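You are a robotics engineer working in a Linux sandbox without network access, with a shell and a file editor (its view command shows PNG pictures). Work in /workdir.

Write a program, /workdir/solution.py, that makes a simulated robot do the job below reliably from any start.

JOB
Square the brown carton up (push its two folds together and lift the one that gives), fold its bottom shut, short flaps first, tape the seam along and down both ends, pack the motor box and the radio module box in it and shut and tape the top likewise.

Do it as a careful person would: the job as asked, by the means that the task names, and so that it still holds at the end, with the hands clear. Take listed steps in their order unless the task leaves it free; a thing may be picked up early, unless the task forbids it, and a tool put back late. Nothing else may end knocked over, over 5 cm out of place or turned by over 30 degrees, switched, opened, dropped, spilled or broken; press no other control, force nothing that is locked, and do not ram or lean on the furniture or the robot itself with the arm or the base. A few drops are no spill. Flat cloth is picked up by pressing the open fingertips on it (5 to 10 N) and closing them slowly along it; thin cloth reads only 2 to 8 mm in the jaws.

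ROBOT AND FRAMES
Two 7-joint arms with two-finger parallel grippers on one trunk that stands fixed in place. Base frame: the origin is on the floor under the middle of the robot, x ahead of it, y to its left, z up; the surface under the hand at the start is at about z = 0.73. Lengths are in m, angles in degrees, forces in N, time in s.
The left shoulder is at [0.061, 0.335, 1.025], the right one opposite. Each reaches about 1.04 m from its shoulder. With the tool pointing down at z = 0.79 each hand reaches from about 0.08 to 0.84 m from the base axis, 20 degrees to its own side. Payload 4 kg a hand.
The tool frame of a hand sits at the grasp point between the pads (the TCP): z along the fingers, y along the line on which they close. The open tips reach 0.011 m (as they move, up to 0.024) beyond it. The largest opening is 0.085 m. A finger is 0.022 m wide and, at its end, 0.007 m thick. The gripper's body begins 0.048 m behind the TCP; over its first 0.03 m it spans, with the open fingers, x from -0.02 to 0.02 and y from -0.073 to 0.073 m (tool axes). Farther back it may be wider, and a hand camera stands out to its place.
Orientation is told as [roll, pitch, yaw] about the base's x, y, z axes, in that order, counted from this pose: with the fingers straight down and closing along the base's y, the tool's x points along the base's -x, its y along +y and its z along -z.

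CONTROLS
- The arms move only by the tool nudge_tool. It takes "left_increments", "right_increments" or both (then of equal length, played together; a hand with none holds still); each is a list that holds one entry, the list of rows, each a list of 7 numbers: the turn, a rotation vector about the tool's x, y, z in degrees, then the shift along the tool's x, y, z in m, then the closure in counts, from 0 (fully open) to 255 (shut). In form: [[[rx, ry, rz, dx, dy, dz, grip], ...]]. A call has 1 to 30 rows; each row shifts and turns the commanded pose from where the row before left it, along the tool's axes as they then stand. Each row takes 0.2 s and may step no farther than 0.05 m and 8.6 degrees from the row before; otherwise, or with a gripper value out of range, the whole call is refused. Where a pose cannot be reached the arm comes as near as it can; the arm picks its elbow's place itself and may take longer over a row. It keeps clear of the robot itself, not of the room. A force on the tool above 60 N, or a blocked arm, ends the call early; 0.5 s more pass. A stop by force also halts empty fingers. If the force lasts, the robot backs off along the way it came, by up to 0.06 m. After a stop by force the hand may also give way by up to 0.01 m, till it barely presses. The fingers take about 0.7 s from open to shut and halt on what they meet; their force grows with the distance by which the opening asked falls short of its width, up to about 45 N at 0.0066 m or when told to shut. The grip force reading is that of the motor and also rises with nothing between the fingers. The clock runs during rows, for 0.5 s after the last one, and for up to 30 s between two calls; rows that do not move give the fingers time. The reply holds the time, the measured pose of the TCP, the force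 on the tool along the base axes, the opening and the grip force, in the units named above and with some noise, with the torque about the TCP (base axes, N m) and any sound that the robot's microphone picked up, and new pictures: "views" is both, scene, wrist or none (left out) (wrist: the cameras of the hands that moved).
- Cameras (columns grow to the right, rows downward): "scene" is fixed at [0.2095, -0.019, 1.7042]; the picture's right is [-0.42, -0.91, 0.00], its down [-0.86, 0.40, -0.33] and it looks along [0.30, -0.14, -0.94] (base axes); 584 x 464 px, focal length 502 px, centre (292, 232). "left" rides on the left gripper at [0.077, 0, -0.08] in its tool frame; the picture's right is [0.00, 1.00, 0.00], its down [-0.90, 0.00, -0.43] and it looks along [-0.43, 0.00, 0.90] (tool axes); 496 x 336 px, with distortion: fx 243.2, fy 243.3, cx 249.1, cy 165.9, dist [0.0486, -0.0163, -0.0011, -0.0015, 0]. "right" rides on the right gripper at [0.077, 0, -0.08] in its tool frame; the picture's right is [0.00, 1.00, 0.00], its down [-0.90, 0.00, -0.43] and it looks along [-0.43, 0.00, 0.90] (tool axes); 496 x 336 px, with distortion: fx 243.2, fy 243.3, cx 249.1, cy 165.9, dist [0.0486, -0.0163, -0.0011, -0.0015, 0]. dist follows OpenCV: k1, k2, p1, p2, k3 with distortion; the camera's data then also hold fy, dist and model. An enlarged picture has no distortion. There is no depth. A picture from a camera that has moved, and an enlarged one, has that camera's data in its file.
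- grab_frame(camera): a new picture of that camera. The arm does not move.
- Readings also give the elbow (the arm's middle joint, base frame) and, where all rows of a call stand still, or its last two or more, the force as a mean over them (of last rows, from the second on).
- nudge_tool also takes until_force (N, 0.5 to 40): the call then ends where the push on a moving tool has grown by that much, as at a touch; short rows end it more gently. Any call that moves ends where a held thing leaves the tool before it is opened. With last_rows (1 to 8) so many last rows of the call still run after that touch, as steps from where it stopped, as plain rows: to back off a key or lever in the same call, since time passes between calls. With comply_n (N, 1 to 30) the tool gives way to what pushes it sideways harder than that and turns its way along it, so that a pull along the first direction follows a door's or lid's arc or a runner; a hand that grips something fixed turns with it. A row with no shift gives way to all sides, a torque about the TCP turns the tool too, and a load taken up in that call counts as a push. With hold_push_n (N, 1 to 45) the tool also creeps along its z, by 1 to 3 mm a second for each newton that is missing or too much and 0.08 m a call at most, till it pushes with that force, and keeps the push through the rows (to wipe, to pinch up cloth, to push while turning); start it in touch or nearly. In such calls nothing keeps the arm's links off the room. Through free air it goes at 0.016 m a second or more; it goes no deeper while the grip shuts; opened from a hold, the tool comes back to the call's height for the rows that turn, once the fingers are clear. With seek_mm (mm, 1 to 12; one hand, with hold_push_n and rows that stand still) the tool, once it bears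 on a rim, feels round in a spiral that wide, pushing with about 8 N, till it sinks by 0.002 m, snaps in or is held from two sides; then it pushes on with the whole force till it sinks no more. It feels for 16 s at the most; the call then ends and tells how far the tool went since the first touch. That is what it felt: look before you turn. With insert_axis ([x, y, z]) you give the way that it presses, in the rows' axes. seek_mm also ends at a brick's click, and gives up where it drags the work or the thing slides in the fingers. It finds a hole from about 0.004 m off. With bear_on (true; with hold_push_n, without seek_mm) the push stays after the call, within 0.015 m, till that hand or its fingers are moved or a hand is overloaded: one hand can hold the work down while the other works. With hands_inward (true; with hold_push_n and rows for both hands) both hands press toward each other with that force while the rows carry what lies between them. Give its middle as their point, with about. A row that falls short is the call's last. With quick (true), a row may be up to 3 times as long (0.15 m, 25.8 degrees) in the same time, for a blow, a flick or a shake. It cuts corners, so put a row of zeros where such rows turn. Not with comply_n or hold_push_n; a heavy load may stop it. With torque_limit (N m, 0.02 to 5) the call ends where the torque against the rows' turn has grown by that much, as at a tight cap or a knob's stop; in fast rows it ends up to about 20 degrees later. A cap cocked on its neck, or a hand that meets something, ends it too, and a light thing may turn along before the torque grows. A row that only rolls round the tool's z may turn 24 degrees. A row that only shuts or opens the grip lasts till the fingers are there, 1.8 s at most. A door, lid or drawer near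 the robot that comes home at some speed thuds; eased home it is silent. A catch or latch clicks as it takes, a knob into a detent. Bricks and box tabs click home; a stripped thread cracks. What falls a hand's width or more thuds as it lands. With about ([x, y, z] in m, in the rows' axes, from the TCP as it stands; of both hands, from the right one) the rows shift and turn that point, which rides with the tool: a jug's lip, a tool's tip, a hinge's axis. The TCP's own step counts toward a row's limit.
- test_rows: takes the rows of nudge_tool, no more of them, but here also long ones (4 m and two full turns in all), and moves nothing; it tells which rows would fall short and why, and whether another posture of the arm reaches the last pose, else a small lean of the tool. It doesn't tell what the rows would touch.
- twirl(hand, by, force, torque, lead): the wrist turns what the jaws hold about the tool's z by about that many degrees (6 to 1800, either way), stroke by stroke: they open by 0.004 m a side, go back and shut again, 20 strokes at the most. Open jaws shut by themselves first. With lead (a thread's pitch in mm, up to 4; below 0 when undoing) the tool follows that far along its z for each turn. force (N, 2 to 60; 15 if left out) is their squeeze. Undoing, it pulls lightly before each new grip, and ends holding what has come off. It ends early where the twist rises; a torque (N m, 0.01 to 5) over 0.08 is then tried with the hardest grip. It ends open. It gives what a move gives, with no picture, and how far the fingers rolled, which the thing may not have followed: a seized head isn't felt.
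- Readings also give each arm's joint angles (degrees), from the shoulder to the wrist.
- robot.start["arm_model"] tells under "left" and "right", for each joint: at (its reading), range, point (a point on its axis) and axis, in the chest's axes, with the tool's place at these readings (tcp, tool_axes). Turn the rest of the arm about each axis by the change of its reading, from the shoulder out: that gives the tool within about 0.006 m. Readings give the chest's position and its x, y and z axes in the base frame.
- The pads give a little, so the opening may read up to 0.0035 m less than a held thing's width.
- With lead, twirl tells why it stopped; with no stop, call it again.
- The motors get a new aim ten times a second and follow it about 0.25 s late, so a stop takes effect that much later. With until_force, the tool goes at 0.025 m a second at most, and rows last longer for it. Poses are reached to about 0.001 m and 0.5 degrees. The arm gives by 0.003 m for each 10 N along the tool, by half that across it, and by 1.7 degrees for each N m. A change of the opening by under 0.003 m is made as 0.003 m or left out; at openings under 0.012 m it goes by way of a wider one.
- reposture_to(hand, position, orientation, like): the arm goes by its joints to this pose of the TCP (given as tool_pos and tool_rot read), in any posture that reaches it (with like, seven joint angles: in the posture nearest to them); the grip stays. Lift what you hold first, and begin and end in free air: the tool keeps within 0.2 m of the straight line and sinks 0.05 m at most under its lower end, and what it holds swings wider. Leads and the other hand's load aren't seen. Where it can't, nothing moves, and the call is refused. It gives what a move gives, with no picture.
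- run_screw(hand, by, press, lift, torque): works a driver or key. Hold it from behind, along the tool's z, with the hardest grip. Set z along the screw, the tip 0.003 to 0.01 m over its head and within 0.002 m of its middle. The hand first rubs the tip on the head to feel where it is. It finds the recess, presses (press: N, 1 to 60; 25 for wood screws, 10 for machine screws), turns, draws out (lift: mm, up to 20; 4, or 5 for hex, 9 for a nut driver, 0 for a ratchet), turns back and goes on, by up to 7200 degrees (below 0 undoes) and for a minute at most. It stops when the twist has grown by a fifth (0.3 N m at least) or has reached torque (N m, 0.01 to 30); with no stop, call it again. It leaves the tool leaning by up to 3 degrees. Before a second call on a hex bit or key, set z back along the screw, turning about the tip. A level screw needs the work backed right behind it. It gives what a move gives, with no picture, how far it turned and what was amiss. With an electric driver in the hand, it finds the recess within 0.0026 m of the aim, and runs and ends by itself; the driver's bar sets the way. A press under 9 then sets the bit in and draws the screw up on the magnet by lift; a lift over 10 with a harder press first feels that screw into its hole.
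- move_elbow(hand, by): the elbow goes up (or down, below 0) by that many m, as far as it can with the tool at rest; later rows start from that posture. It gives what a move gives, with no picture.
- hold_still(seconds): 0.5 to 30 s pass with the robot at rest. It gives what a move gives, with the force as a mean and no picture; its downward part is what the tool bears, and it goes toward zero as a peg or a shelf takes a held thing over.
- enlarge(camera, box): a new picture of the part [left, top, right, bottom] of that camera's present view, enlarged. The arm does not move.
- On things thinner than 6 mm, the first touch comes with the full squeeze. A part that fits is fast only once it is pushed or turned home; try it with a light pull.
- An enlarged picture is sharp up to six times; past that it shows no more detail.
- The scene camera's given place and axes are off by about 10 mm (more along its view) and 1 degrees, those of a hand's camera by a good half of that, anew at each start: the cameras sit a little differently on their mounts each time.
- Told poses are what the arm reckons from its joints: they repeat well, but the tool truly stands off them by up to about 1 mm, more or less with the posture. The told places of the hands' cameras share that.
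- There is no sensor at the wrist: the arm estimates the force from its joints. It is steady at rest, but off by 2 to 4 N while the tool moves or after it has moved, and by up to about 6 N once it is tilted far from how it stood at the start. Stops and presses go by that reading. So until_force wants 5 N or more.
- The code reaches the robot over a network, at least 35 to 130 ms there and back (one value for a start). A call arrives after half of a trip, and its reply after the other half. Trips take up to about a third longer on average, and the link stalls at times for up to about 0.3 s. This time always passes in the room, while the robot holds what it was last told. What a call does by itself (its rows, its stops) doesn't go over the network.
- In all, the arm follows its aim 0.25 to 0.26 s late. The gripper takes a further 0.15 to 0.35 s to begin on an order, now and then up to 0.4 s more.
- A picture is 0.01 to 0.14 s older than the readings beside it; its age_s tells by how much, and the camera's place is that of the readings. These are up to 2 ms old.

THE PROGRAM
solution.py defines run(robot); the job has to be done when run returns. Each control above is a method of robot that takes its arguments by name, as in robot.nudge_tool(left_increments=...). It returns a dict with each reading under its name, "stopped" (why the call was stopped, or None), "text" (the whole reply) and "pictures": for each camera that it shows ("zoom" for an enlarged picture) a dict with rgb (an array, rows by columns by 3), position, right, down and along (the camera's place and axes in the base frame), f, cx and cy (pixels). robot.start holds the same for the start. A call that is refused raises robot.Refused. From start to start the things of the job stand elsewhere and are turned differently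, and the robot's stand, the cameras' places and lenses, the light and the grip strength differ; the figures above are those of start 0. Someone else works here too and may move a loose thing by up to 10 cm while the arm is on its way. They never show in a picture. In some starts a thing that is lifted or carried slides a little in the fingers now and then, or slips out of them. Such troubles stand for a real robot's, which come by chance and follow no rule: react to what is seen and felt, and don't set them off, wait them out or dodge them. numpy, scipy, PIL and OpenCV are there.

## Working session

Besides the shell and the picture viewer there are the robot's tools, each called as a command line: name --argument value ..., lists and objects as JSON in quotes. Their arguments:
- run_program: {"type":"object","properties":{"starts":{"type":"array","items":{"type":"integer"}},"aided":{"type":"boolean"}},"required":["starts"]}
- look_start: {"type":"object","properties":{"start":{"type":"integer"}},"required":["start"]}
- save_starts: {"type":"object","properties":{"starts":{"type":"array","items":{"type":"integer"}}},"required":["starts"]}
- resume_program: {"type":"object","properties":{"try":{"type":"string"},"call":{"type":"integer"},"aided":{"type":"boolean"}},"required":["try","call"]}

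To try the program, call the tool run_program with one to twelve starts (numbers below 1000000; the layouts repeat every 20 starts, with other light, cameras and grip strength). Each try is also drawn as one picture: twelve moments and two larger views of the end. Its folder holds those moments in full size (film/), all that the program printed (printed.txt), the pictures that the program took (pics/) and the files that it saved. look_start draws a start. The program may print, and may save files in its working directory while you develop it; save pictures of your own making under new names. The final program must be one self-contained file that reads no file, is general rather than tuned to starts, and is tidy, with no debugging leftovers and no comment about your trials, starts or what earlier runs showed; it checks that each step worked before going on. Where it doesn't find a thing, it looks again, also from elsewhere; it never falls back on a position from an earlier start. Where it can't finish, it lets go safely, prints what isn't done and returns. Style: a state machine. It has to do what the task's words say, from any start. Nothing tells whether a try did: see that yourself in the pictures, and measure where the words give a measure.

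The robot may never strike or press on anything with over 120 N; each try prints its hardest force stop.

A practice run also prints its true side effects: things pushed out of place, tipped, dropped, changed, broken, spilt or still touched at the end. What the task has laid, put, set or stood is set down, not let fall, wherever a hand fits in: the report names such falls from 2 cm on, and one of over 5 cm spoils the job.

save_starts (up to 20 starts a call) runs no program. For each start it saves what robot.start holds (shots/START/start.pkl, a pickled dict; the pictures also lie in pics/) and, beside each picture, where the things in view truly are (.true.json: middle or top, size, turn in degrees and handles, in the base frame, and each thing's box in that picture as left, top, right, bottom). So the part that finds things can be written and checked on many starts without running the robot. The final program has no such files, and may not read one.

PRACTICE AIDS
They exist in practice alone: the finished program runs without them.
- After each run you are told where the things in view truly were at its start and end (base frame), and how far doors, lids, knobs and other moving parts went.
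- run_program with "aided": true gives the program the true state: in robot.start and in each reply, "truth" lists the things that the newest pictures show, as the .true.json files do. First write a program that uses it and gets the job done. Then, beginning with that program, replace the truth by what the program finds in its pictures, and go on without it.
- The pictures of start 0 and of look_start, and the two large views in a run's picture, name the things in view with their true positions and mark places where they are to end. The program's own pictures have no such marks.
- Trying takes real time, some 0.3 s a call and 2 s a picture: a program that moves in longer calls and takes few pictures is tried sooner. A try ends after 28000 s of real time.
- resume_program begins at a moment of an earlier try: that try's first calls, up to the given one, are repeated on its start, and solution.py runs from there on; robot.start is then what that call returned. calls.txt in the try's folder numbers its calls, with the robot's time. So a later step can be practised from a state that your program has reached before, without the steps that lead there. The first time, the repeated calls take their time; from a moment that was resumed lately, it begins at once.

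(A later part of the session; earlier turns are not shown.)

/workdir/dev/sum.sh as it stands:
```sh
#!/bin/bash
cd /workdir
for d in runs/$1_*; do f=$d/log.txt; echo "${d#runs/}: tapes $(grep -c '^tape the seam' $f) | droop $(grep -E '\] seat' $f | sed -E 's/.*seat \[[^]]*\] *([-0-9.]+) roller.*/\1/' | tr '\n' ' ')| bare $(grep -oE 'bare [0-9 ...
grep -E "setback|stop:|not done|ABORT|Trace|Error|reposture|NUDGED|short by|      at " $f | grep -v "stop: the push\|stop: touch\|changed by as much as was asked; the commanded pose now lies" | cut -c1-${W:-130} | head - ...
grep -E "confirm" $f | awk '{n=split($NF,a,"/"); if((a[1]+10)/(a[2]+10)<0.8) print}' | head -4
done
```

run_program --starts '[47,48,49,51,52,53,54,56]' --aided true

```text
start 47: the program ran to its end; ended at 1062 s after 608 calls; force stops 0; side effects: none; picture: runs/089_start47/film.png
truly, at the start (base frame, m): brown carton middle [0.328, -0.105, 0.732], turned -97.0 degrees; motor box middle [0.464, 0.113, 0.75], turned 70.0 degrees; brown carton inside top [0.286, -0.1, 0.803], turned -97.0 degrees; radio module box middle [0.311, 0.097, 0.746], turned -174.0 degrees; carton leaflet middle [0.644, -0.132, 0.863], turned -89.0 degrees; brown carton back top flap middle [0.395, -0.254, 0.741], turned to 0.0 degrees (shut 90.0, open 0.0); brown carton front top flap middle [0.411, -0.115, 0.732], turned to 0.0 degrees (shut 90.0, open 0.0); brown carton back wall middle [0.311, -0.244, 0.741], turned to 178.0 degrees (shut 90.0, open 0.0); brown carton left top flap middle [0.411, -0.085, 0.738], turned to 0.0 degrees (shut 90.0, open 0.0); brown carton left wall middle [0.332, -0.075, 0.738], turned to 2.0 degrees (shut 90.0, open 0.0); red tape gun middle [0.517, -0.495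, 0.759], turned -7.0 degrees; brown carton back bottom flap middle [0.228, -0.234, 0.741], turned to 0.0 degrees (shut 90.0, open 0.0); brown carton front bottom flap middle [0.245, -0.095, 0.732], turned to 0.0 degrees (shut 90.0, open 0.0); brown carton left bottom flap middle [0.252, -0.066, 0.738], turned to 0.0 degrees (shut 90.0, open 0.0); folded orange t-shirt middle [0.39, 0.418, 0.761], turned -89.0 degrees; folded orange t-shirt middle [0.393, 0.422, 0.74], turned -91.0 degrees
truly, at the end (base frame, m): brown carton middle [0.421, 0.231, 0.78], turned 6.0 degrees; brown carton front top flap middle [0.425, 0.195, 0.828], turned to 90.3 degrees (shut 90.0, open 0.0); folded orange t-shirt middle [0.39, 0.418, 0.761], turned -89.0 degrees; brown carton right top flap middle [0.496, 0.166, 0.824], turned to 89.9 degrees (shut 90.0, open 0.0); folded orange t-shirt middle [0.393, 0.422, 0.74], turned -91.0 degrees; brown carton left top flap middle [0.364, 0.153, 0.824], turned to 89.9 degrees (shut 90.0, open 0.0); brown carton back top flap middle [0.435, 0.124, 0.828], turned to 90.1 degrees (shut 90.0, open 0.0); red tape gun middle [0.524, -0.493, 0.759], turned -9.0 degrees; brown carton right wall middle [0.531, 0.17, 0.78], turned to 88.8 degrees (shut 90.0, open 0.0); brown carton front bottom flap middle [0.425, 0.195, 0.732], turned to 90.0 degrees (shut 90.0, open 0.0); brown carton left wall middle [0.329, 0.149, 0.78], turned to 88.8 degrees (shut 90.0, open 0.0); carton leaflet middle [0.645, -0.132, 0.863], turned -89.0 degrees; brown carton back wall middle [0.439, 0.088, 0.78], turned to 91.2 degrees (shut 90.0, open 0.0)
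truly, parts that move: brown carton back top flap turns from 90 (shut) to 0 (open) degrees: 0 at the start, -0.7 to 90.3 on the way, 90.1 at the end; brown carton front top flap turns from 90 (shut) to 0 (open) degrees: 0 at the start, 0 to 90.3 on the way, 90.3 at the end; brown carton back wall turns from 90 (shut) to 0 (open) degrees: 178 at the start, 45 to 178 on the way, 91.2 at the end; brown carton left top flap turns from 90 (shut) to 0 (open) degrees: 0 at the start, 0 to 118.1 on the way, 89.9 at the end; brown carton left wall turns from 90 (shut) to 0 (open) degrees: 2 at the start, 2 to 135 on the way, 88.8 at the end; brown carton back bottom flap turns from 90 (shut) to 0 (open) degrees: 0 at the start, -0.6 to 90.3 on the way, 90 at the end; brown carton front bottom flap turns from 90 (shut) to 0 (open) degrees: 0 at the start, 0 to 90.3 on the way, 90 at the end; brown carton left bottom flap turns from 90 (shut) to 0 (open) degrees: 0 at the start, 0 to 110 on the way, 89.7 at the end

start 48: the program ran to its end; ended at 1139 s after 694 calls; force stops 0; side effects: none; picture: runs/089_start48/film.png
truly, at the start (base frame, m): brown carton middle [0.369, -0.286, 0.732], turned -56.0 degrees; motor box middle [0.313, -0.011, 0.75], turned 163.0 degrees; brown carton inside top [0.334, -0.309, 0.803], turned -56.0 degrees; radio module box middle [0.475, 0.04, 0.746], turned 114.0 degrees; red tape gun middle [0.519, -0.647, 0.759], turned -4.0 degrees; brown carton left top flap middle [0.418, -0.216, 0.738], turned to 0.0 degrees (shut 90.0, open 0.0); brown carton back wall middle [0.447, -0.402, 0.741], turned to 178.0 degrees (shut 90.0, open 0.0); brown carton back bottom flap middle [0.378, -0.449, 0.741], turned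 to 0.0 degrees (shut 90.0, open 0.0); brown carton back top flap middle [0.517, -0.355, 0.741], turned to 0.0 degrees (shut 90.0, open 0.0); brown carton front top flap middle [0.438, -0.239, 0.732], turned to 0.0 degrees (shut 90.0, open 0.0); brown carton left wall middle [0.352, -0.261, 0.738], turned to 2.0 degrees (shut 90.0, open 0.0); folded orange t-shirt middle [0.44, 0.268, 0.761], turned -89.0 degrees; brown carton left bottom flap middle [0.286, -0.306, 0.738], turned to 0.0 degrees (shut 90.0, open 0.0); folded orange t-shirt middle [0.443, 0.272, 0.74], turned -91.0 degrees; brown carton front bottom flap middle [0.299, -0.333, 0.732], turned to 0.0 degrees (shut 90.0, open 0.0); carton leaflet middle [0.729, -0.195, 0.863], turned -93.0 degrees
truly, at the end (base frame, m): brown carton middle [0.467, -0.099, 0.78], turned 7.0 degrees; brown carton back top flap middle [0.48, -0.206, 0.828], turned to 90.1 degrees (shut 90.0, open 0.0); brown carton left top flap middle [0.41, -0.178, 0.824], turned to 89.9 degrees (shut 90.0, open 0.0); brown carton back wall middle [0.484, -0.242, 0.78], turned to 90.2 degrees (shut 90.0, open 0.0); folded orange t-shirt middle [0.44, 0.268, 0.761], turned -89.0 degrees; brown carton right top flap middle [0.542, -0.163, 0.824], turned to 89.9 degrees (shut 90.0, open 0.0); brown carton front top flap middle [0.472, -0.134, 0.828], turned to 90.3 degrees (shut 90.0, open 0.0); folded orange t-shirt middle [0.443, 0.272, 0.74], turned -91.0 degrees; brown carton left wall middle [0.375, -0.182, 0.78], turned to 89.8 degrees (shut 90.0, open 0.0); brown carton right wall middle [0.577, -0.159, 0.78], turned to 89.8 degrees (shut 90.0, open 0.0); carton leaflet middle [0.729, -0.195, 0.863], turned -93.0 degrees; red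 tape gun middle [0.515, -0.647, 0.759], turned -5.0 degrees
truly, parts that move: brown carton left top flap turns from 90 (shut) to 0 (open) degrees: 0 at the start, 0 to 117.4 on the way, 89.9 at the end; brown carton back wall turns from 90 (shut) to 0 (open) degrees: 178 at the start, 45 to 178 on the way, 90.2 at the end; brown carton back bottom flap turns from 90 (shut) to 0 (open) degrees: 0 at the start, 0 to 90.3 on the way, 90 at the end; brown carton back top flap turns from 90 (shut) to 0 (open) degrees: 0 at the start, -0.6 to 90.3 on the way, 90.1 at the end; brown carton front top flap turns from 90 (shut) to 0 (open) degrees: 0 at the start, -0.2 to 90.3 on the way, 90.3 at the end; brown carton left wall turns from 90 (shut) to 0 (open) degrees: 2 at the start, 2 to 135 on the way, 89.8 at the end; brown carton left bottom flap turns from 90 (shut) to 0 (open) degrees: 0 at the start, 0 to 112.5 on the way, 89.7 at the end; brown carton front bottom flap turns from 90 (shut) to 0 (open) degrees: 0 at the start, 0 to 90.3 on the way, 90 at the end

start 49: the program ran to its end; ended at 1138 s after 657 calls; force stops 0; side effects: none; picture: runs/089_start49/film.png
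truly, at the start (base frame, m): brown carton middle [0.475, 0.038, 0.732], turned -99.0 degrees; motor box middle [0.573, 0.195, 0.75], turned -92.0 degrees; brown carton inside top [0.434, 0.045, 0.803], turned -99.0 degrees; radio module box middle [0.464, 0.263, 0.746], turned -168.0 degrees; brown carton back wall middle [0.452, -0.1, 0.741], turned to 178.0 degrees (shut 90.0, open 0.0); brown carton back bottom flap middle [0.369, -0.086, 0.741], turned to 0.0 degrees (shut 90.0, open 0.0); brown carton back top flap middle [0.535, -0.114, 0.741], turned to 0.0 degrees (shut 90.0, open 0.0); brown carton right bottom flap middle [0.368, -0.117, 0.734], turned to -0.0 degrees (shut 90.0, open 0.0); brown carton left wall middle [0.48, 0.068, 0.738], turned to 2.0 degrees (shut 90.0, open 0.0); brown carton front bottom flap middle [0.392, 0.052, 0.732], turned to 0.0 degrees (shut 90.0, open 0.0); brown carton front top flap middle [0.558, 0.024, 0.732], turned to 0.0 degrees (shut 90.0, open 0.0); brown carton left bottom flap middle [0.401, 0.081, 0.738], turned to 0.0 degrees (shut 90.0, open 0.0); brown carton left top flap middle [0.559, 0.055, 0.738], turned to 0.0 degrees (shut 90.0, open 0.0); folded orange t-shirt middle [0.54, 0.468, 0.761], turned -89.0 degrees; folded orange t-shirt middle [0.543, 0.472, 0.74], turned -91.0 degrees; carton leaflet middle [0.839, 0.03, 0.863], turned -84.0 degrees
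truly, at the end (base frame, m): brown carton middle [0.473, 0.131, 0.78], turned 15.0 degrees; folded orange t-shirt middle [0.539, 0.468, 0.761], turned -89.0 degrees; red tape gun middle [0.574, -0.447, 0.759], turned 9.0 degrees; folded orange t-shirt middle [0.543, 0.472, 0.74], turned -91.0 degrees; brown carton front top flap middle [0.482, 0.096, 0.828], turned to 90.3 degrees (shut 90.0, open 0.0); brown carton right top flap middle [0.557, 0.078, 0.824], turned to 89.9 degrees (shut 90.0, open 0.0); brown carton left top flap middle [0.429, 0.045, 0.824], turned to 89.9 degrees (shut 90.0, open 0.0); brown carton back top flap middle [0.504, 0.027, 0.828], turned to 89.9 degrees (shut 90.0, open 0.0); brown carton right wall middle [0.592, 0.087, 0.78], turned to 88.6 degrees (shut 90.0, open 0.0); brown carton left wall middle [0.395, 0.035, 0.78], turned to 88.6 degrees (shut 90.0, open 0.0)
truly, parts that move: brown carton back wall turns from 90 (shut) to 0 (open) degrees: 178 at the start, 45 to 178 on the way, 91.4 at the end; brown carton back bottom flap turns from 90 (shut) to 0 (open) degrees: 0 at the start, 0 to 90.2 on the way, 90 at the end; brown carton back top flap turns from 90 (shut) to 0 (open) degrees: 0 at the start, -0.1 to 90.3 on the way, 89.9 at the end; brown carton right bottom flap turns from 90 (shut) to 0 (open) degrees: -0 at the start, -0 to 115.9 on the way, 89.7 at the end; brown carton left wall turns from 90 (shut) to 0 (open) degrees: 2 at the start, 2 to 135 on the way, 88.6 at the end; brown carton front bottom flap turns from 90 (shut) to 0 (open) degrees: 0 at the start, 0 to 90.3 on the way, 90 at the end; brown carton front top flap turns from 90 (shut) to 0 (open) degrees: 0 at the start, 0 to 90.3 on the way,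 90.3 at the end; brown carton left bottom flap turns from 90 (shut) to 0 (open) degrees: 0 at the start, 0 to 115.2 on the way, 89.7 at the end

start 51: the program ran to its end; ended at 1015 s after 588 calls; force stops 0; side effects: none; picture: runs/089_start51/film.png
truly, at the start (base frame, m): brown carton middle [0.541, -0.207, 0.732], turned -121.0 degrees; motor box middle [0.458, 0.008, 0.75], turned 136.0 degrees; brown carton inside top [0.505, -0.185, 0.803], turned -121.0 degrees; radio module box middle [0.446, 0.127, 0.746], turned 0.0 degrees; brown carton back top flap middle [0.54, -0.37, 0.741], turned to 0.0 degrees (shut 90.0, open 0.0); brown carton back wall middle [0.468, -0.326, 0.741], turned to 178.0 degrees (shut 90.0, open 0.0); brown carton front top flap middle [0.613, -0.25, 0.732], turned to 0.0 degrees (shut 90.0, open 0.0); brown carton left top flap middle [0.625, -0.223, 0.738], turned to 0.0 degrees (shut 90.0, open 0.0); brown carton left wall middle [0.557, -0.181, 0.738], turned to 2.0 degrees (shut 90.0, open 0.0); brown carton back bottom flap middle [0.397, -0.282, 0.741], turned to 0.0 degrees (shut 90.0, open 0.0); brown carton right bottom flap middle [0.384, -0.31, 0.734], turned to -0.0 degrees (shut 90.0, open 0.0); brown carton front bottom flap middle [0.47, -0.163, 0.732], turned to 0.0 degrees (shut 90.0, open 0.0); brown carton left bottom flap middle [0.489, -0.139, 0.738], turned to 0.0 degrees (shut 90.0, open 0.0); carton leaflet middle [0.825, -0.299, 0.863], turned -94.0 degrees; red tape gun middle [0.493, -0.563, 0.759], turned -16.0 degrees; folded orange t-shirt middle [0.49, 0.318, 0.761], turned -89.0 degrees
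truly, at the end (base frame, m): brown carton middle [0.479, 0.002, 0.78], turned 12.0 degrees; folded orange t-shirt middle [0.49, 0.318, 0.761], turned -89.0 degrees; brown carton back top flap middle [0.504, -0.103, 0.828], turned to 90.0 degrees (shut 90.0, open 0.0); red tape gun middle [0.493, -0.56, 0.759], turned -17.0 degrees; brown carton back wall middle [0.511, -0.138, 0.78], turned to 91.6 degrees (shut 90.0, open 0.0); brown carton left top flap middle [0.43, -0.08, 0.824], turned to 89.9 degrees (shut 90.0, open 0.0); brown carton left wall middle [0.395, -0.088, 0.78], turned to 88.4 degrees (shut 90.0, open 0.0); brown carton right top flap middle [0.56, -0.055, 0.824], turned to 89.9 degrees (shut 90.0, open 0.0); brown carton front top flap middle [0.486, -0.033, 0.828], turned to 90.3 degrees (shut 90.0, open 0.0); carton leaflet middle [0.825, -0.299, 0.863], turned -94.0 degrees
truly, parts that move: brown carton back top flap turns from 90 (shut) to 0 (open) degrees: 0 at the start, -0.4 to 90.3 on the way, 90 at the end; brown carton back wall turns from 90 (shut) to 0 (open) degrees: 178 at the start, 45 to 178 on the way, 91.6 at the end; brown carton front top flap turns from 90 (shut) to 0 (open) degrees: 0 at the start, -0.5 to 90.3 on the way, 90.3 at the end; brown carton left top flap turns from 90 (shut) to 0 (open) degrees: 0 at the start, 0 to 116.5 on the way, 89.9 at the end; brown carton left wall turns from 90 (shut) to 0 (open) degrees: 2 at the start, 2 to 135 on the way, 88.4 at the end; brown carton back bottom flap turns from 90 (shut) to 0 (open) degrees: 0 at the start, -0.2 to 90.3 on the way, 90 at the end; brown carton right bottom flap turns from 90 (shut) to 0 (open) degrees: -0 at the start, -0 to 111.6 on the way,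 89.7 at the end; brown carton front bottom flap turns from 90 (shut) to 0 (open) degrees: 0 at the start, 0 to 90.3 on the way, 90 at the end

start 52: the program ran to its end; ended at 1086 s after 644 calls; force stops 0; side effects: none; picture: runs/089_start52/film.png
truly, at the start (base frame, m): brown carton middle [0.489, -0.116, 0.732], turned 15.0 degrees; motor box middle [0.571, 0.103, 0.75], turned -5.0 degrees; brown carton inside top [0.5, -0.157, 0.803], turned 15.0 degrees; radio module box middle [0.498, 0.212, 0.746], turned 140.0 degrees; brown carton left bottom flap middle [0.48, -0.201, 0.738], turned to 0.0 degrees (shut 90.0, open 0.0); brown carton front bottom flap middle [0.511, -0.197, 0.732], turned to 0.0 degrees (shut 90.0, open 0.0); red tape gun middle [0.529, -0.369, 0.759], turned 16.0 degrees; brown carton left wall middle [0.46, -0.124, 0.738], turned to 2.0 degrees (shut 90.0, open 0.0); folded orange t-shirt middle [0.49, 0.418, 0.761], turned -89.0 degrees; brown carton back bottom flap middle [0.646, -0.162, 0.741], turned to 0.0 degrees (shut 90.0, open 0.0); folded orange t-shirt middle [0.493, 0.422, 0.74], turned -91.0 degrees; brown carton left top flap middle [0.44, -0.046, 0.738], turned to 0.0 degrees (shut 90.0, open 0.0); brown carton back wall middle [0.625, -0.081, 0.741], turned to 178.0 degrees (shut 90.0, open 0.0); brown carton front top flap middle [0.468, -0.035, 0.732], turned to 0.0 degrees (shut 90.0, open 0.0); brown carton back top flap middle [0.603, 0.001, 0.741], turned to 0.0 degrees (shut 90.0, open 0.0); brown carton right top flap middle [0.633, 0.004, 0.734], turned to -0.0 degrees (shut 90.0, open 0.0)
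truly, at the end (base frame, m): brown carton middle [0.465, 0.092, 0.78], turned 15.0 degrees; folded orange t-shirt middle [0.49, 0.418, 0.761], turned -89.0 degrees; red tape gun middle [0.538, -0.366, 0.759], turned 15.0 degrees; brown carton front top flap middle [0.474, 0.057, 0.828], turned to 90.3 degrees (shut 90.0, open 0.0); brown carton right top flap middle [0.548, 0.039, 0.824], turned to 89.9 degrees (shut 90.0, open 0.0); brown carton back top flap middle [0.493, -0.013, 0.828], turned to 90.1 degrees (shut 90.0, open 0.0); brown carton back wall middle [0.503, -0.047, 0.78], turned to 90.4 degrees (shut 90.0, open 0.0); brown carton left top flap middle [0.42, 0.005, 0.824], turned to 89.9 degrees (shut 90.0, open 0.0); brown carton right wall middle [0.582, 0.048, 0.78], turned to 89.6 degrees (shut 90.0, open 0.0)
truly, parts that move: brown carton left bottom flap turns from 90 (shut) to 0 (open) degrees: 0 at the start, 0 to 112 on the way, 89.7 at the end; brown carton front bottom flap turns from 90 (shut) to 0 (open) degrees: 0 at the start, -0.4 to 90.4 on the way, 90 at the end; brown carton left wall turns from 90 (shut) to 0 (open) degrees: 2 at the start, 2 to 135 on the way, 89.6 at the end; brown carton back bottom flap turns from 90 (shut) to 0 (open) degrees: 0 at the start, 0 to 90.3 on the way, 90 at the end; brown carton left top flap turns from 90 (shut) to 0 (open) degrees: 0 at the start, 0 to 116.8 on the way, 89.9 at the end; brown carton back wall turns from 90 (shut) to 0 (open) degrees: 178 at the start, 45 to 178 on the way, 90.4 at the end; brown carton front top flap turns from 90 (shut) to 0 (open) degrees: 0 at the start, -0.3 to 90.3 on the way, 90.3 at the end; brown carton back top flap turns from 90 (shut) to 0 (open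) degrees: 0 at the start, -0.1 to 90.3 on the way, 90.1 at the end

start 53: the program ran to its end; ended at 1123 s after 651 calls; force stops 0; side effects: none; picture: runs/089_start53/film.png
truly, at the start (base frame, m): brown carton middle [0.483, -0.02, 0.732], turned 7.0 degrees; motor box middle [0.35, 0.134, 0.75], turned -154.0 degrees; brown carton inside top [0.488, -0.061, 0.803], turned 7.0 degrees; radio module box middle [0.458, 0.15, 0.746], turned -137.0 degrees; folded orange t-shirt middle [0.49, 0.368, 0.761], turned -89.0 degrees; brown carton left bottom flap middle [0.463, -0.103, 0.738], turned to 0.0 degrees (shut 90.0, open 0.0); brown carton front bottom flap middle [0.493, -0.103, 0.732], turned to 0.0 degrees (shut 90.0, open 0.0); brown carton back bottom flap middle [0.632, -0.085, 0.741], turned to 0.0 degrees (shut 90.0, open 0.0); brown carton left wall middle [0.453, -0.023, 0.738], turned to 2.0 degrees (shut 90.0, open 0.0); red tape gun middle [0.486, -0.427, 0.759], turned 21.0 degrees; brown carton back wall middle [0.622, -0.002, 0.741], turned to 178.0 degrees (shut 90.0, open 0.0); brown carton front top flap middle [0.473, 0.064, 0.732], turned to 0.1 degrees (shut 90.0, open 0.0); brown carton left top flap middle [0.443, 0.056, 0.738], turned to 0.0 degrees (shut 90.0, open 0.0); brown carton back top flap middle [0.611, 0.081, 0.741], turned to 0.0 degrees (shut 90.0, open 0.0); carton leaflet middle [0.825, -0.132, 0.863], turned -101.0 degrees
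truly, at the end (base frame, m): brown carton middle [0.465, 0.061, 0.78], turned 15.0 degrees; folded orange t-shirt middle [0.49, 0.368, 0.761], turned -89.0 degrees; red tape gun middle [0.487, -0.426, 0.759], turned 21.0 degrees; brown carton back top flap middle [0.496, -0.042, 0.828], turned to 89.9 degrees (shut 90.0, open 0.0); brown carton back wall middle [0.505, -0.077, 0.78], turned to 91.0 degrees (shut 90.0, open 0.0); brown carton front top flap middle [0.474, 0.027, 0.828], turned to 90.3 degrees (shut 90.0, open 0.0); brown carton left top flap middle [0.421, -0.025, 0.824], turned to 89.9 degrees (shut 90.0, open 0.0); brown carton left wall middle [0.387, -0.035, 0.78], turned to 89.0 degrees (shut 90.0, open 0.0); brown carton right top flap middle [0.549, 0.009, 0.824], turned to 89.9 degrees (shut 90.0, open 0.0)
truly, parts that move: brown carton left bottom flap turns from 90 (shut) to 0 (open) degrees: 0 at the start, 0 to 118.1 on the way, 89.7 at the end; brown carton front bottom flap turns from 90 (shut) to 0 (open) degrees: 0 at the start, 0 to 90.3 on the way, 90 at the end; brown carton back bottom flap turns from 90 (shut) to 0 (open) degrees: 0 at the start, 0 to 90.3 on the way, 90 at the end; brown carton left wall turns from 90 (shut) to 0 (open) degrees: 2 at the start, 2 to 135 on the way, 89 at the end; brown carton back wall turns from 90 (shut) to 0 (open) degrees: 178 at the start, 45 to 178 on the way, 91 at the end; brown carton front top flap turns from 90 (shut) to 0 (open) degrees: 0.1 at the start, -1 to 90.4 on the way, 90.3 at the end; brown carton left top flap turns from 90 (shut) to 0 (open) degrees: 0 at the start, 0 to 110.7 on the way, 89.9 at the end; brown carton back top flap turns from 90 (shut) to 0 (open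) degrees: 0 at the start, 0 to 90.3 on the way, 89.9 at the end

start 54: the program ran to its end; ended at 973 s after 575 calls; force stops 0; side effects: none; picture: runs/089_start54/film.png
truly, at the start (base frame, m): brown carton middle [0.406, -0.028, 0.732], turned -89.0 degrees; motor box middle [0.323, 0.128, 0.75], turned 152.0 degrees; brown carton inside top [0.364, -0.029, 0.803], turned -89.0 degrees; radio module box middle [0.432, 0.224, 0.746], turned 63.0 degrees; folded orange t-shirt middle [0.44, 0.468, 0.761], turned -89.0 degrees; folded orange t-shirt middle [0.443, 0.472, 0.74], turned -91.0 degrees; brown carton back wall middle [0.409, -0.167, 0.741], turned to 178.0 degrees (shut 90.0, open 0.0); brown carton back top flap middle [0.493, -0.165, 0.741], turned to 0.0 degrees (shut 90.0, open 0.0); brown carton back bottom flap middle [0.325, -0.169, 0.741], turned to 0.0 degrees (shut 90.0, open 0.0); brown carton front top flap middle [0.489, -0.026, 0.732], turned to 0.0 degrees (shut 90.0, open 0.0); brown carton left wall middle [0.405, 0.003, 0.738], turned to 2.0 degrees (shut 90.0, open 0.0); brown carton left top flap middle [0.485, 0.005, 0.738], turned to 0.0 degrees (shut 90.0, open 0.0); brown carton front bottom flap middle [0.322, -0.03, 0.732], turned to 0.0 degrees (shut 90.0, open 0.0); brown carton left bottom flap middle [0.325, 0.001, 0.738], turned to 0.0 degrees (shut 90.0, open 0.0); carton leaflet middle [0.738, 0.06, 0.863], turned -79.0 degrees; red tape gun middle [0.6, -0.415, 0.759], turned -16.0 degrees
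truly, at the end (base frame, m): brown carton middle [0.441, 0.13, 0.78], turned 17.0 degrees; folded orange t-shirt middle [0.44, 0.468, 0.761], turned -89.0 degrees; folded orange t-shirt middle [0.443, 0.472, 0.74], turned -91.0 degrees; red tape gun middle [0.605, -0.411, 0.759], turned -17.0 degrees; brown carton front top flap middle [0.451, 0.096, 0.828], turned to 90.3 degrees (shut 90.0, open 0.0); brown carton right top flap middle [0.527, 0.081, 0.824], turned to 89.9 degrees (shut 90.0, open 0.0); brown carton left top flap middle [0.4, 0.044, 0.824], turned to 89.9 degrees (shut 90.0, open 0.0); brown carton right wall middle [0.561, 0.092, 0.78], turned to 88.4 degrees (shut 90.0, open 0.0); brown carton back top flap middle [0.476, 0.028, 0.828], turned to 90.1 degrees (shut 90.0, open 0.0); brown carton left wall middle [0.366, 0.032, 0.78], turned to 88.4 degrees (shut 90.0, open 0.0)
truly, parts that move: brown carton back wall turns from 90 (shut) to 0 (open) degrees: 178 at the start, 45 to 178 on the way, 91.6 at the end; brown carton back top flap turns from 90 (shut) to 0 (open) degrees: 0 at the start, -0.6 to 90.3 on the way, 90.1 at the end; brown carton back bottom flap turns from 90 (shut) to 0 (open) degrees: 0 at the start, 0 to 90.3 on the way, 90 at the end; brown carton front top flap turns from 90 (shut) to 0 (open) degrees: 0 at the start, -0.3 to 90.3 on the way, 90.3 at the end; brown carton left wall turns from 90 (shut) to 0 (open) degrees: 2 at the start, 2 to 135 on the way, 88.4 at the end; brown carton left top flap turns from 90 (shut) to 0 (open) degrees: 0 at the start, 0 to 113.1 on the way, 89.9 at the end; brown carton front bottom flap turns from 90 (shut) to 0 (open) degrees: 0 at the start, 0 to 90.3 on the way, 90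 at the end; brown carton left bottom flap turns from 90 (shut) to 0 (open) degrees: 0 at the start, 0 to 119 on the way, 89.7 at the end

start 56: the program ran to its end; ended at 967 s after 562 calls; force stops 0; side effects: none; picture: runs/089_start56/film.png
truly, at the start (base frame, m): brown carton middle [0.416, -0.008, 0.732], turned -79.0 degrees; motor box middle [0.421, 0.269, 0.75], turned 26.0 degrees; brown carton inside top [0.375, -0.016, 0.803], turned -79.0 degrees; radio module box middle [0.568, 0.176, 0.746], turned -102.0 degrees; brown carton back top flap middle [0.524, -0.13, 0.741], turned to 0.0 degrees (shut 90.0, open 0.0); brown carton back wall middle [0.442, -0.145, 0.741], turned to 178.0 degrees (shut 90.0, open 0.0); brown carton front top flap middle [0.499, 0.008, 0.732], turned to 0.0 degrees (shut 90.0, open 0.0); brown carton left top flap middle [0.489, 0.037, 0.738], turned to 0.0 degrees (shut 90.0, open 0.0); brown carton back bottom flap middle [0.36, -0.161, 0.741], turned to 0.0 degrees (shut 90.0, open 0.0); red tape gun middle [0.532, -0.338, 0.759], turned 6.0 degrees; brown carton left wall middle [0.411, 0.022, 0.738], turned to 2.0 degrees (shut 90.0, open 0.0); folded orange t-shirt middle [0.44, 0.468, 0.761], turned -89.0 degrees; folded orange t-shirt middle [0.443, 0.472, 0.74], turned -91.0 degrees; carton leaflet middle [0.792, -0.021, 0.863], turned -87.0 degrees; brown carton front bottom flap middle [0.334, -0.023, 0.732], turned to 0.0 degrees (shut 90.0, open 0.0); brown carton left bottom flap middle [0.332, 0.007, 0.738], turned to 0.0 degrees (shut 90.0, open 0.0)
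truly, at the end (base frame, m): brown carton middle [0.463, 0.13, 0.78], turned 16.0 degrees; folded orange t-shirt middle [0.44, 0.468, 0.761], turned -89.0 degrees; red tape gun middle [0.531, -0.336, 0.759], turned 6.0 degrees; folded orange t-shirt middle [0.443, 0.472, 0.74], turned -91.0 degrees; brown carton front top flap middle [0.473, 0.096, 0.828], turned to 90.3 degrees (shut 90.0, open 0.0); brown carton right top flap middle [0.547, 0.08, 0.824], turned to 89.9 degrees (shut 90.0, open 0.0); brown carton left top flap middle [0.42, 0.043, 0.824], turned to 89.9 degrees (shut 90.0, open 0.0); brown carton back top flap middle [0.494, 0.027, 0.828], turned to 90.1 degrees (shut 90.0, open 0.0); brown carton right wall middle [0.581, 0.09, 0.78], turned to 89.7 degrees (shut 90.0, open 0.0); brown carton front bottom flap middle [0.473, 0.096, 0.732], turned to 90.0 degrees (shut 90.0, open 0.0); brown carton left wall middle [0.386, 0.033, 0.78], turned to 89.7 degrees (shut 90.0, open 0.0)
truly, parts that move: brown carton back top flap turns from 90 (shut) to 0 (open) degrees: 0 at the start, -0.3 to 90.3 on the way, 90.1 at the end; brown carton back wall turns from 90 (shut) to 0 (open) degrees: 178 at the start, 45 to 178 on the way, 90.3 at the end; brown carton front top flap turns from 90 (shut) to 0 (open) degrees: 0 at the start, -0.3 to 90.3 on the way, 90.3 at the end; brown carton left top flap turns from 90 (shut) to 0 (open) degrees: 0 at the start, 0 to 114.5 on the way, 89.9 at the end; brown carton back bottom flap turns from 90 (shut) to 0 (open) degrees: 0 at the start, 0 to 90.3 on the way, 90 at the end; brown carton left wall turns from 90 (shut) to 0 (open) degrees: 2 at the start, 2 to 135 on the way, 89.7 at the end; brown carton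 front bottom flap turns from 90 (shut) to 0 (open) degrees: 0 at the start, 0 to 90.3 on the way, 90 at the end; brown carton left bottom flap turns from 90 (shut) to 0 (open) degrees: 0 at the start, 0 to 114.4 on the way, 89.7 at the end
```

```bash
cd /workdir && dev/sum.sh 089
```

```text
089_start47: tapes 2 | droop -10.6 -9.7 -9.7 -12.0 -11.3 -10.7 | bare 0.0 0.0 0.0 0.0 0.0 0.0 | [ 0.544 -0.129] 0 0.21 site [0.43 0.16] 4 0.002
089_start48: tapes 2 | droop -12.0 -11.2 -15.8 -11.9 -7.6 -9.1 | bare 0.0 0.0 0.0 0.0 0.0 0.0 | [ 0.629 -0.192] -4 0.212 site [ 0.47 -0.17] 5 0.02
      [471] stop: stopped in row 4 (left hand): the held thing left the tool; the commanded pose is now the measured one
      at [('pack', 1711), ('pick_box', 1395), ('rise', 317)] (array([0.621, 0.45 , 0.86 ]), [-8, 45, 7, 74, -6, 61, 17]) (array([ 
setback: a thing slipped out of the fingers
      [501] stop: stopped in row 4 (left hand): the held thing left the tool; the commanded pose is now the measured one
      at [('pack', 1711), ('pick_box', 1395), ('rise', 317)] (array([0.622, 0.449, 0.859]), [-10, 45, 4, 73, -3, 61, 14]) (array([
setback: a thing slipped out of the fingers
089_start49: tapes 2 | droop -11.0 -6.5 -9.2 -10.9 -7.7 -9.1 | bare 0.0 0.0 0.0 0.0 0.0 0.0 | [0.739 0.04 ] 6 0.21 site [0.49 0.06] 14 0.038
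      at [('pack', 1711), ('pick_box', 1394), ('take', 1309)] (array([0.722, 0.504, 0.775]), [-17, 67, -5, 41, 4, 70, 14]) (array(
setback: the motor box has moved
      [67] confirm radio module box 62/85
      [456] confirm motor box 0/106
089_start51: tapes 2 | droop -10.2 -7.4 -14.9 -11.9 -8.6 -9.3 | bare 0.0 0.0 0.0 0.0 0.0 0.0 | [ 0.726 -0.289] -4 0.213 site [ 0.49 -0.07] 11 0.032
089_start52: tapes 3 | droop -11.8 -12.4 -12.4 -11.9 -8.5 -9.7 -13.7 -13.7 -11.7 | bare 0.0 0.0 0.0 0.0 0.0 0.0 | [ 0.757 -0.036] 4 0.21 site [0.48 0.02] 14 0.03
      at [('tape', 1563), ('run_gun', 1640)] (array([0.503, 0.223, 1.142]), [-4, 21, 9, 74, -39, 96, -72]) (array([ 0.639, -0.068,
setback: the tape gun has slid in the fingers
      [246] confirm tape gun 108/139
      [300] confirm tape gun 110/143
      [556] confirm tape gun 113/146
089_start53: tapes 3 | droop -10.6 -12.9 -12.5 -10.0 -7.4 -9.2 -11.0 -5.1 -6.3 | bare 0.05 0.0 0.0 0.0 0.0 0.0 | [ 0.725 -0.126] -12 0.212 site [ 0.48 -0.01] 14 0.029
      at [('tape', 1563), ('run_gun', 1640)] (array([0.486, 0.183, 1.141]), [0, 18, 9, 79, -40, 92, -75]) (array([ 0.619, -0.112, 
setback: the tape gun has slid in the fingers
089_start54: tapes 2 | droop -11.0 -11.6 -13.4 -10.5 -10.9 -13.1 | bare 0.0 0.0 0.0 0.0 0.0 0.0 | [0.639 0.062] 12 0.21 site [0.46 0.06] 17 0.03
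089_start56: tapes 2 | droop -10.4 -10.5 -12.0 -10.0 -10.2 -11.6 | bare 0.0 0.0 0.0 0.0 0.0 0.0 | [ 0.694 -0.016] 2 0.213 site [0.48 0.06] 14 0.031
```

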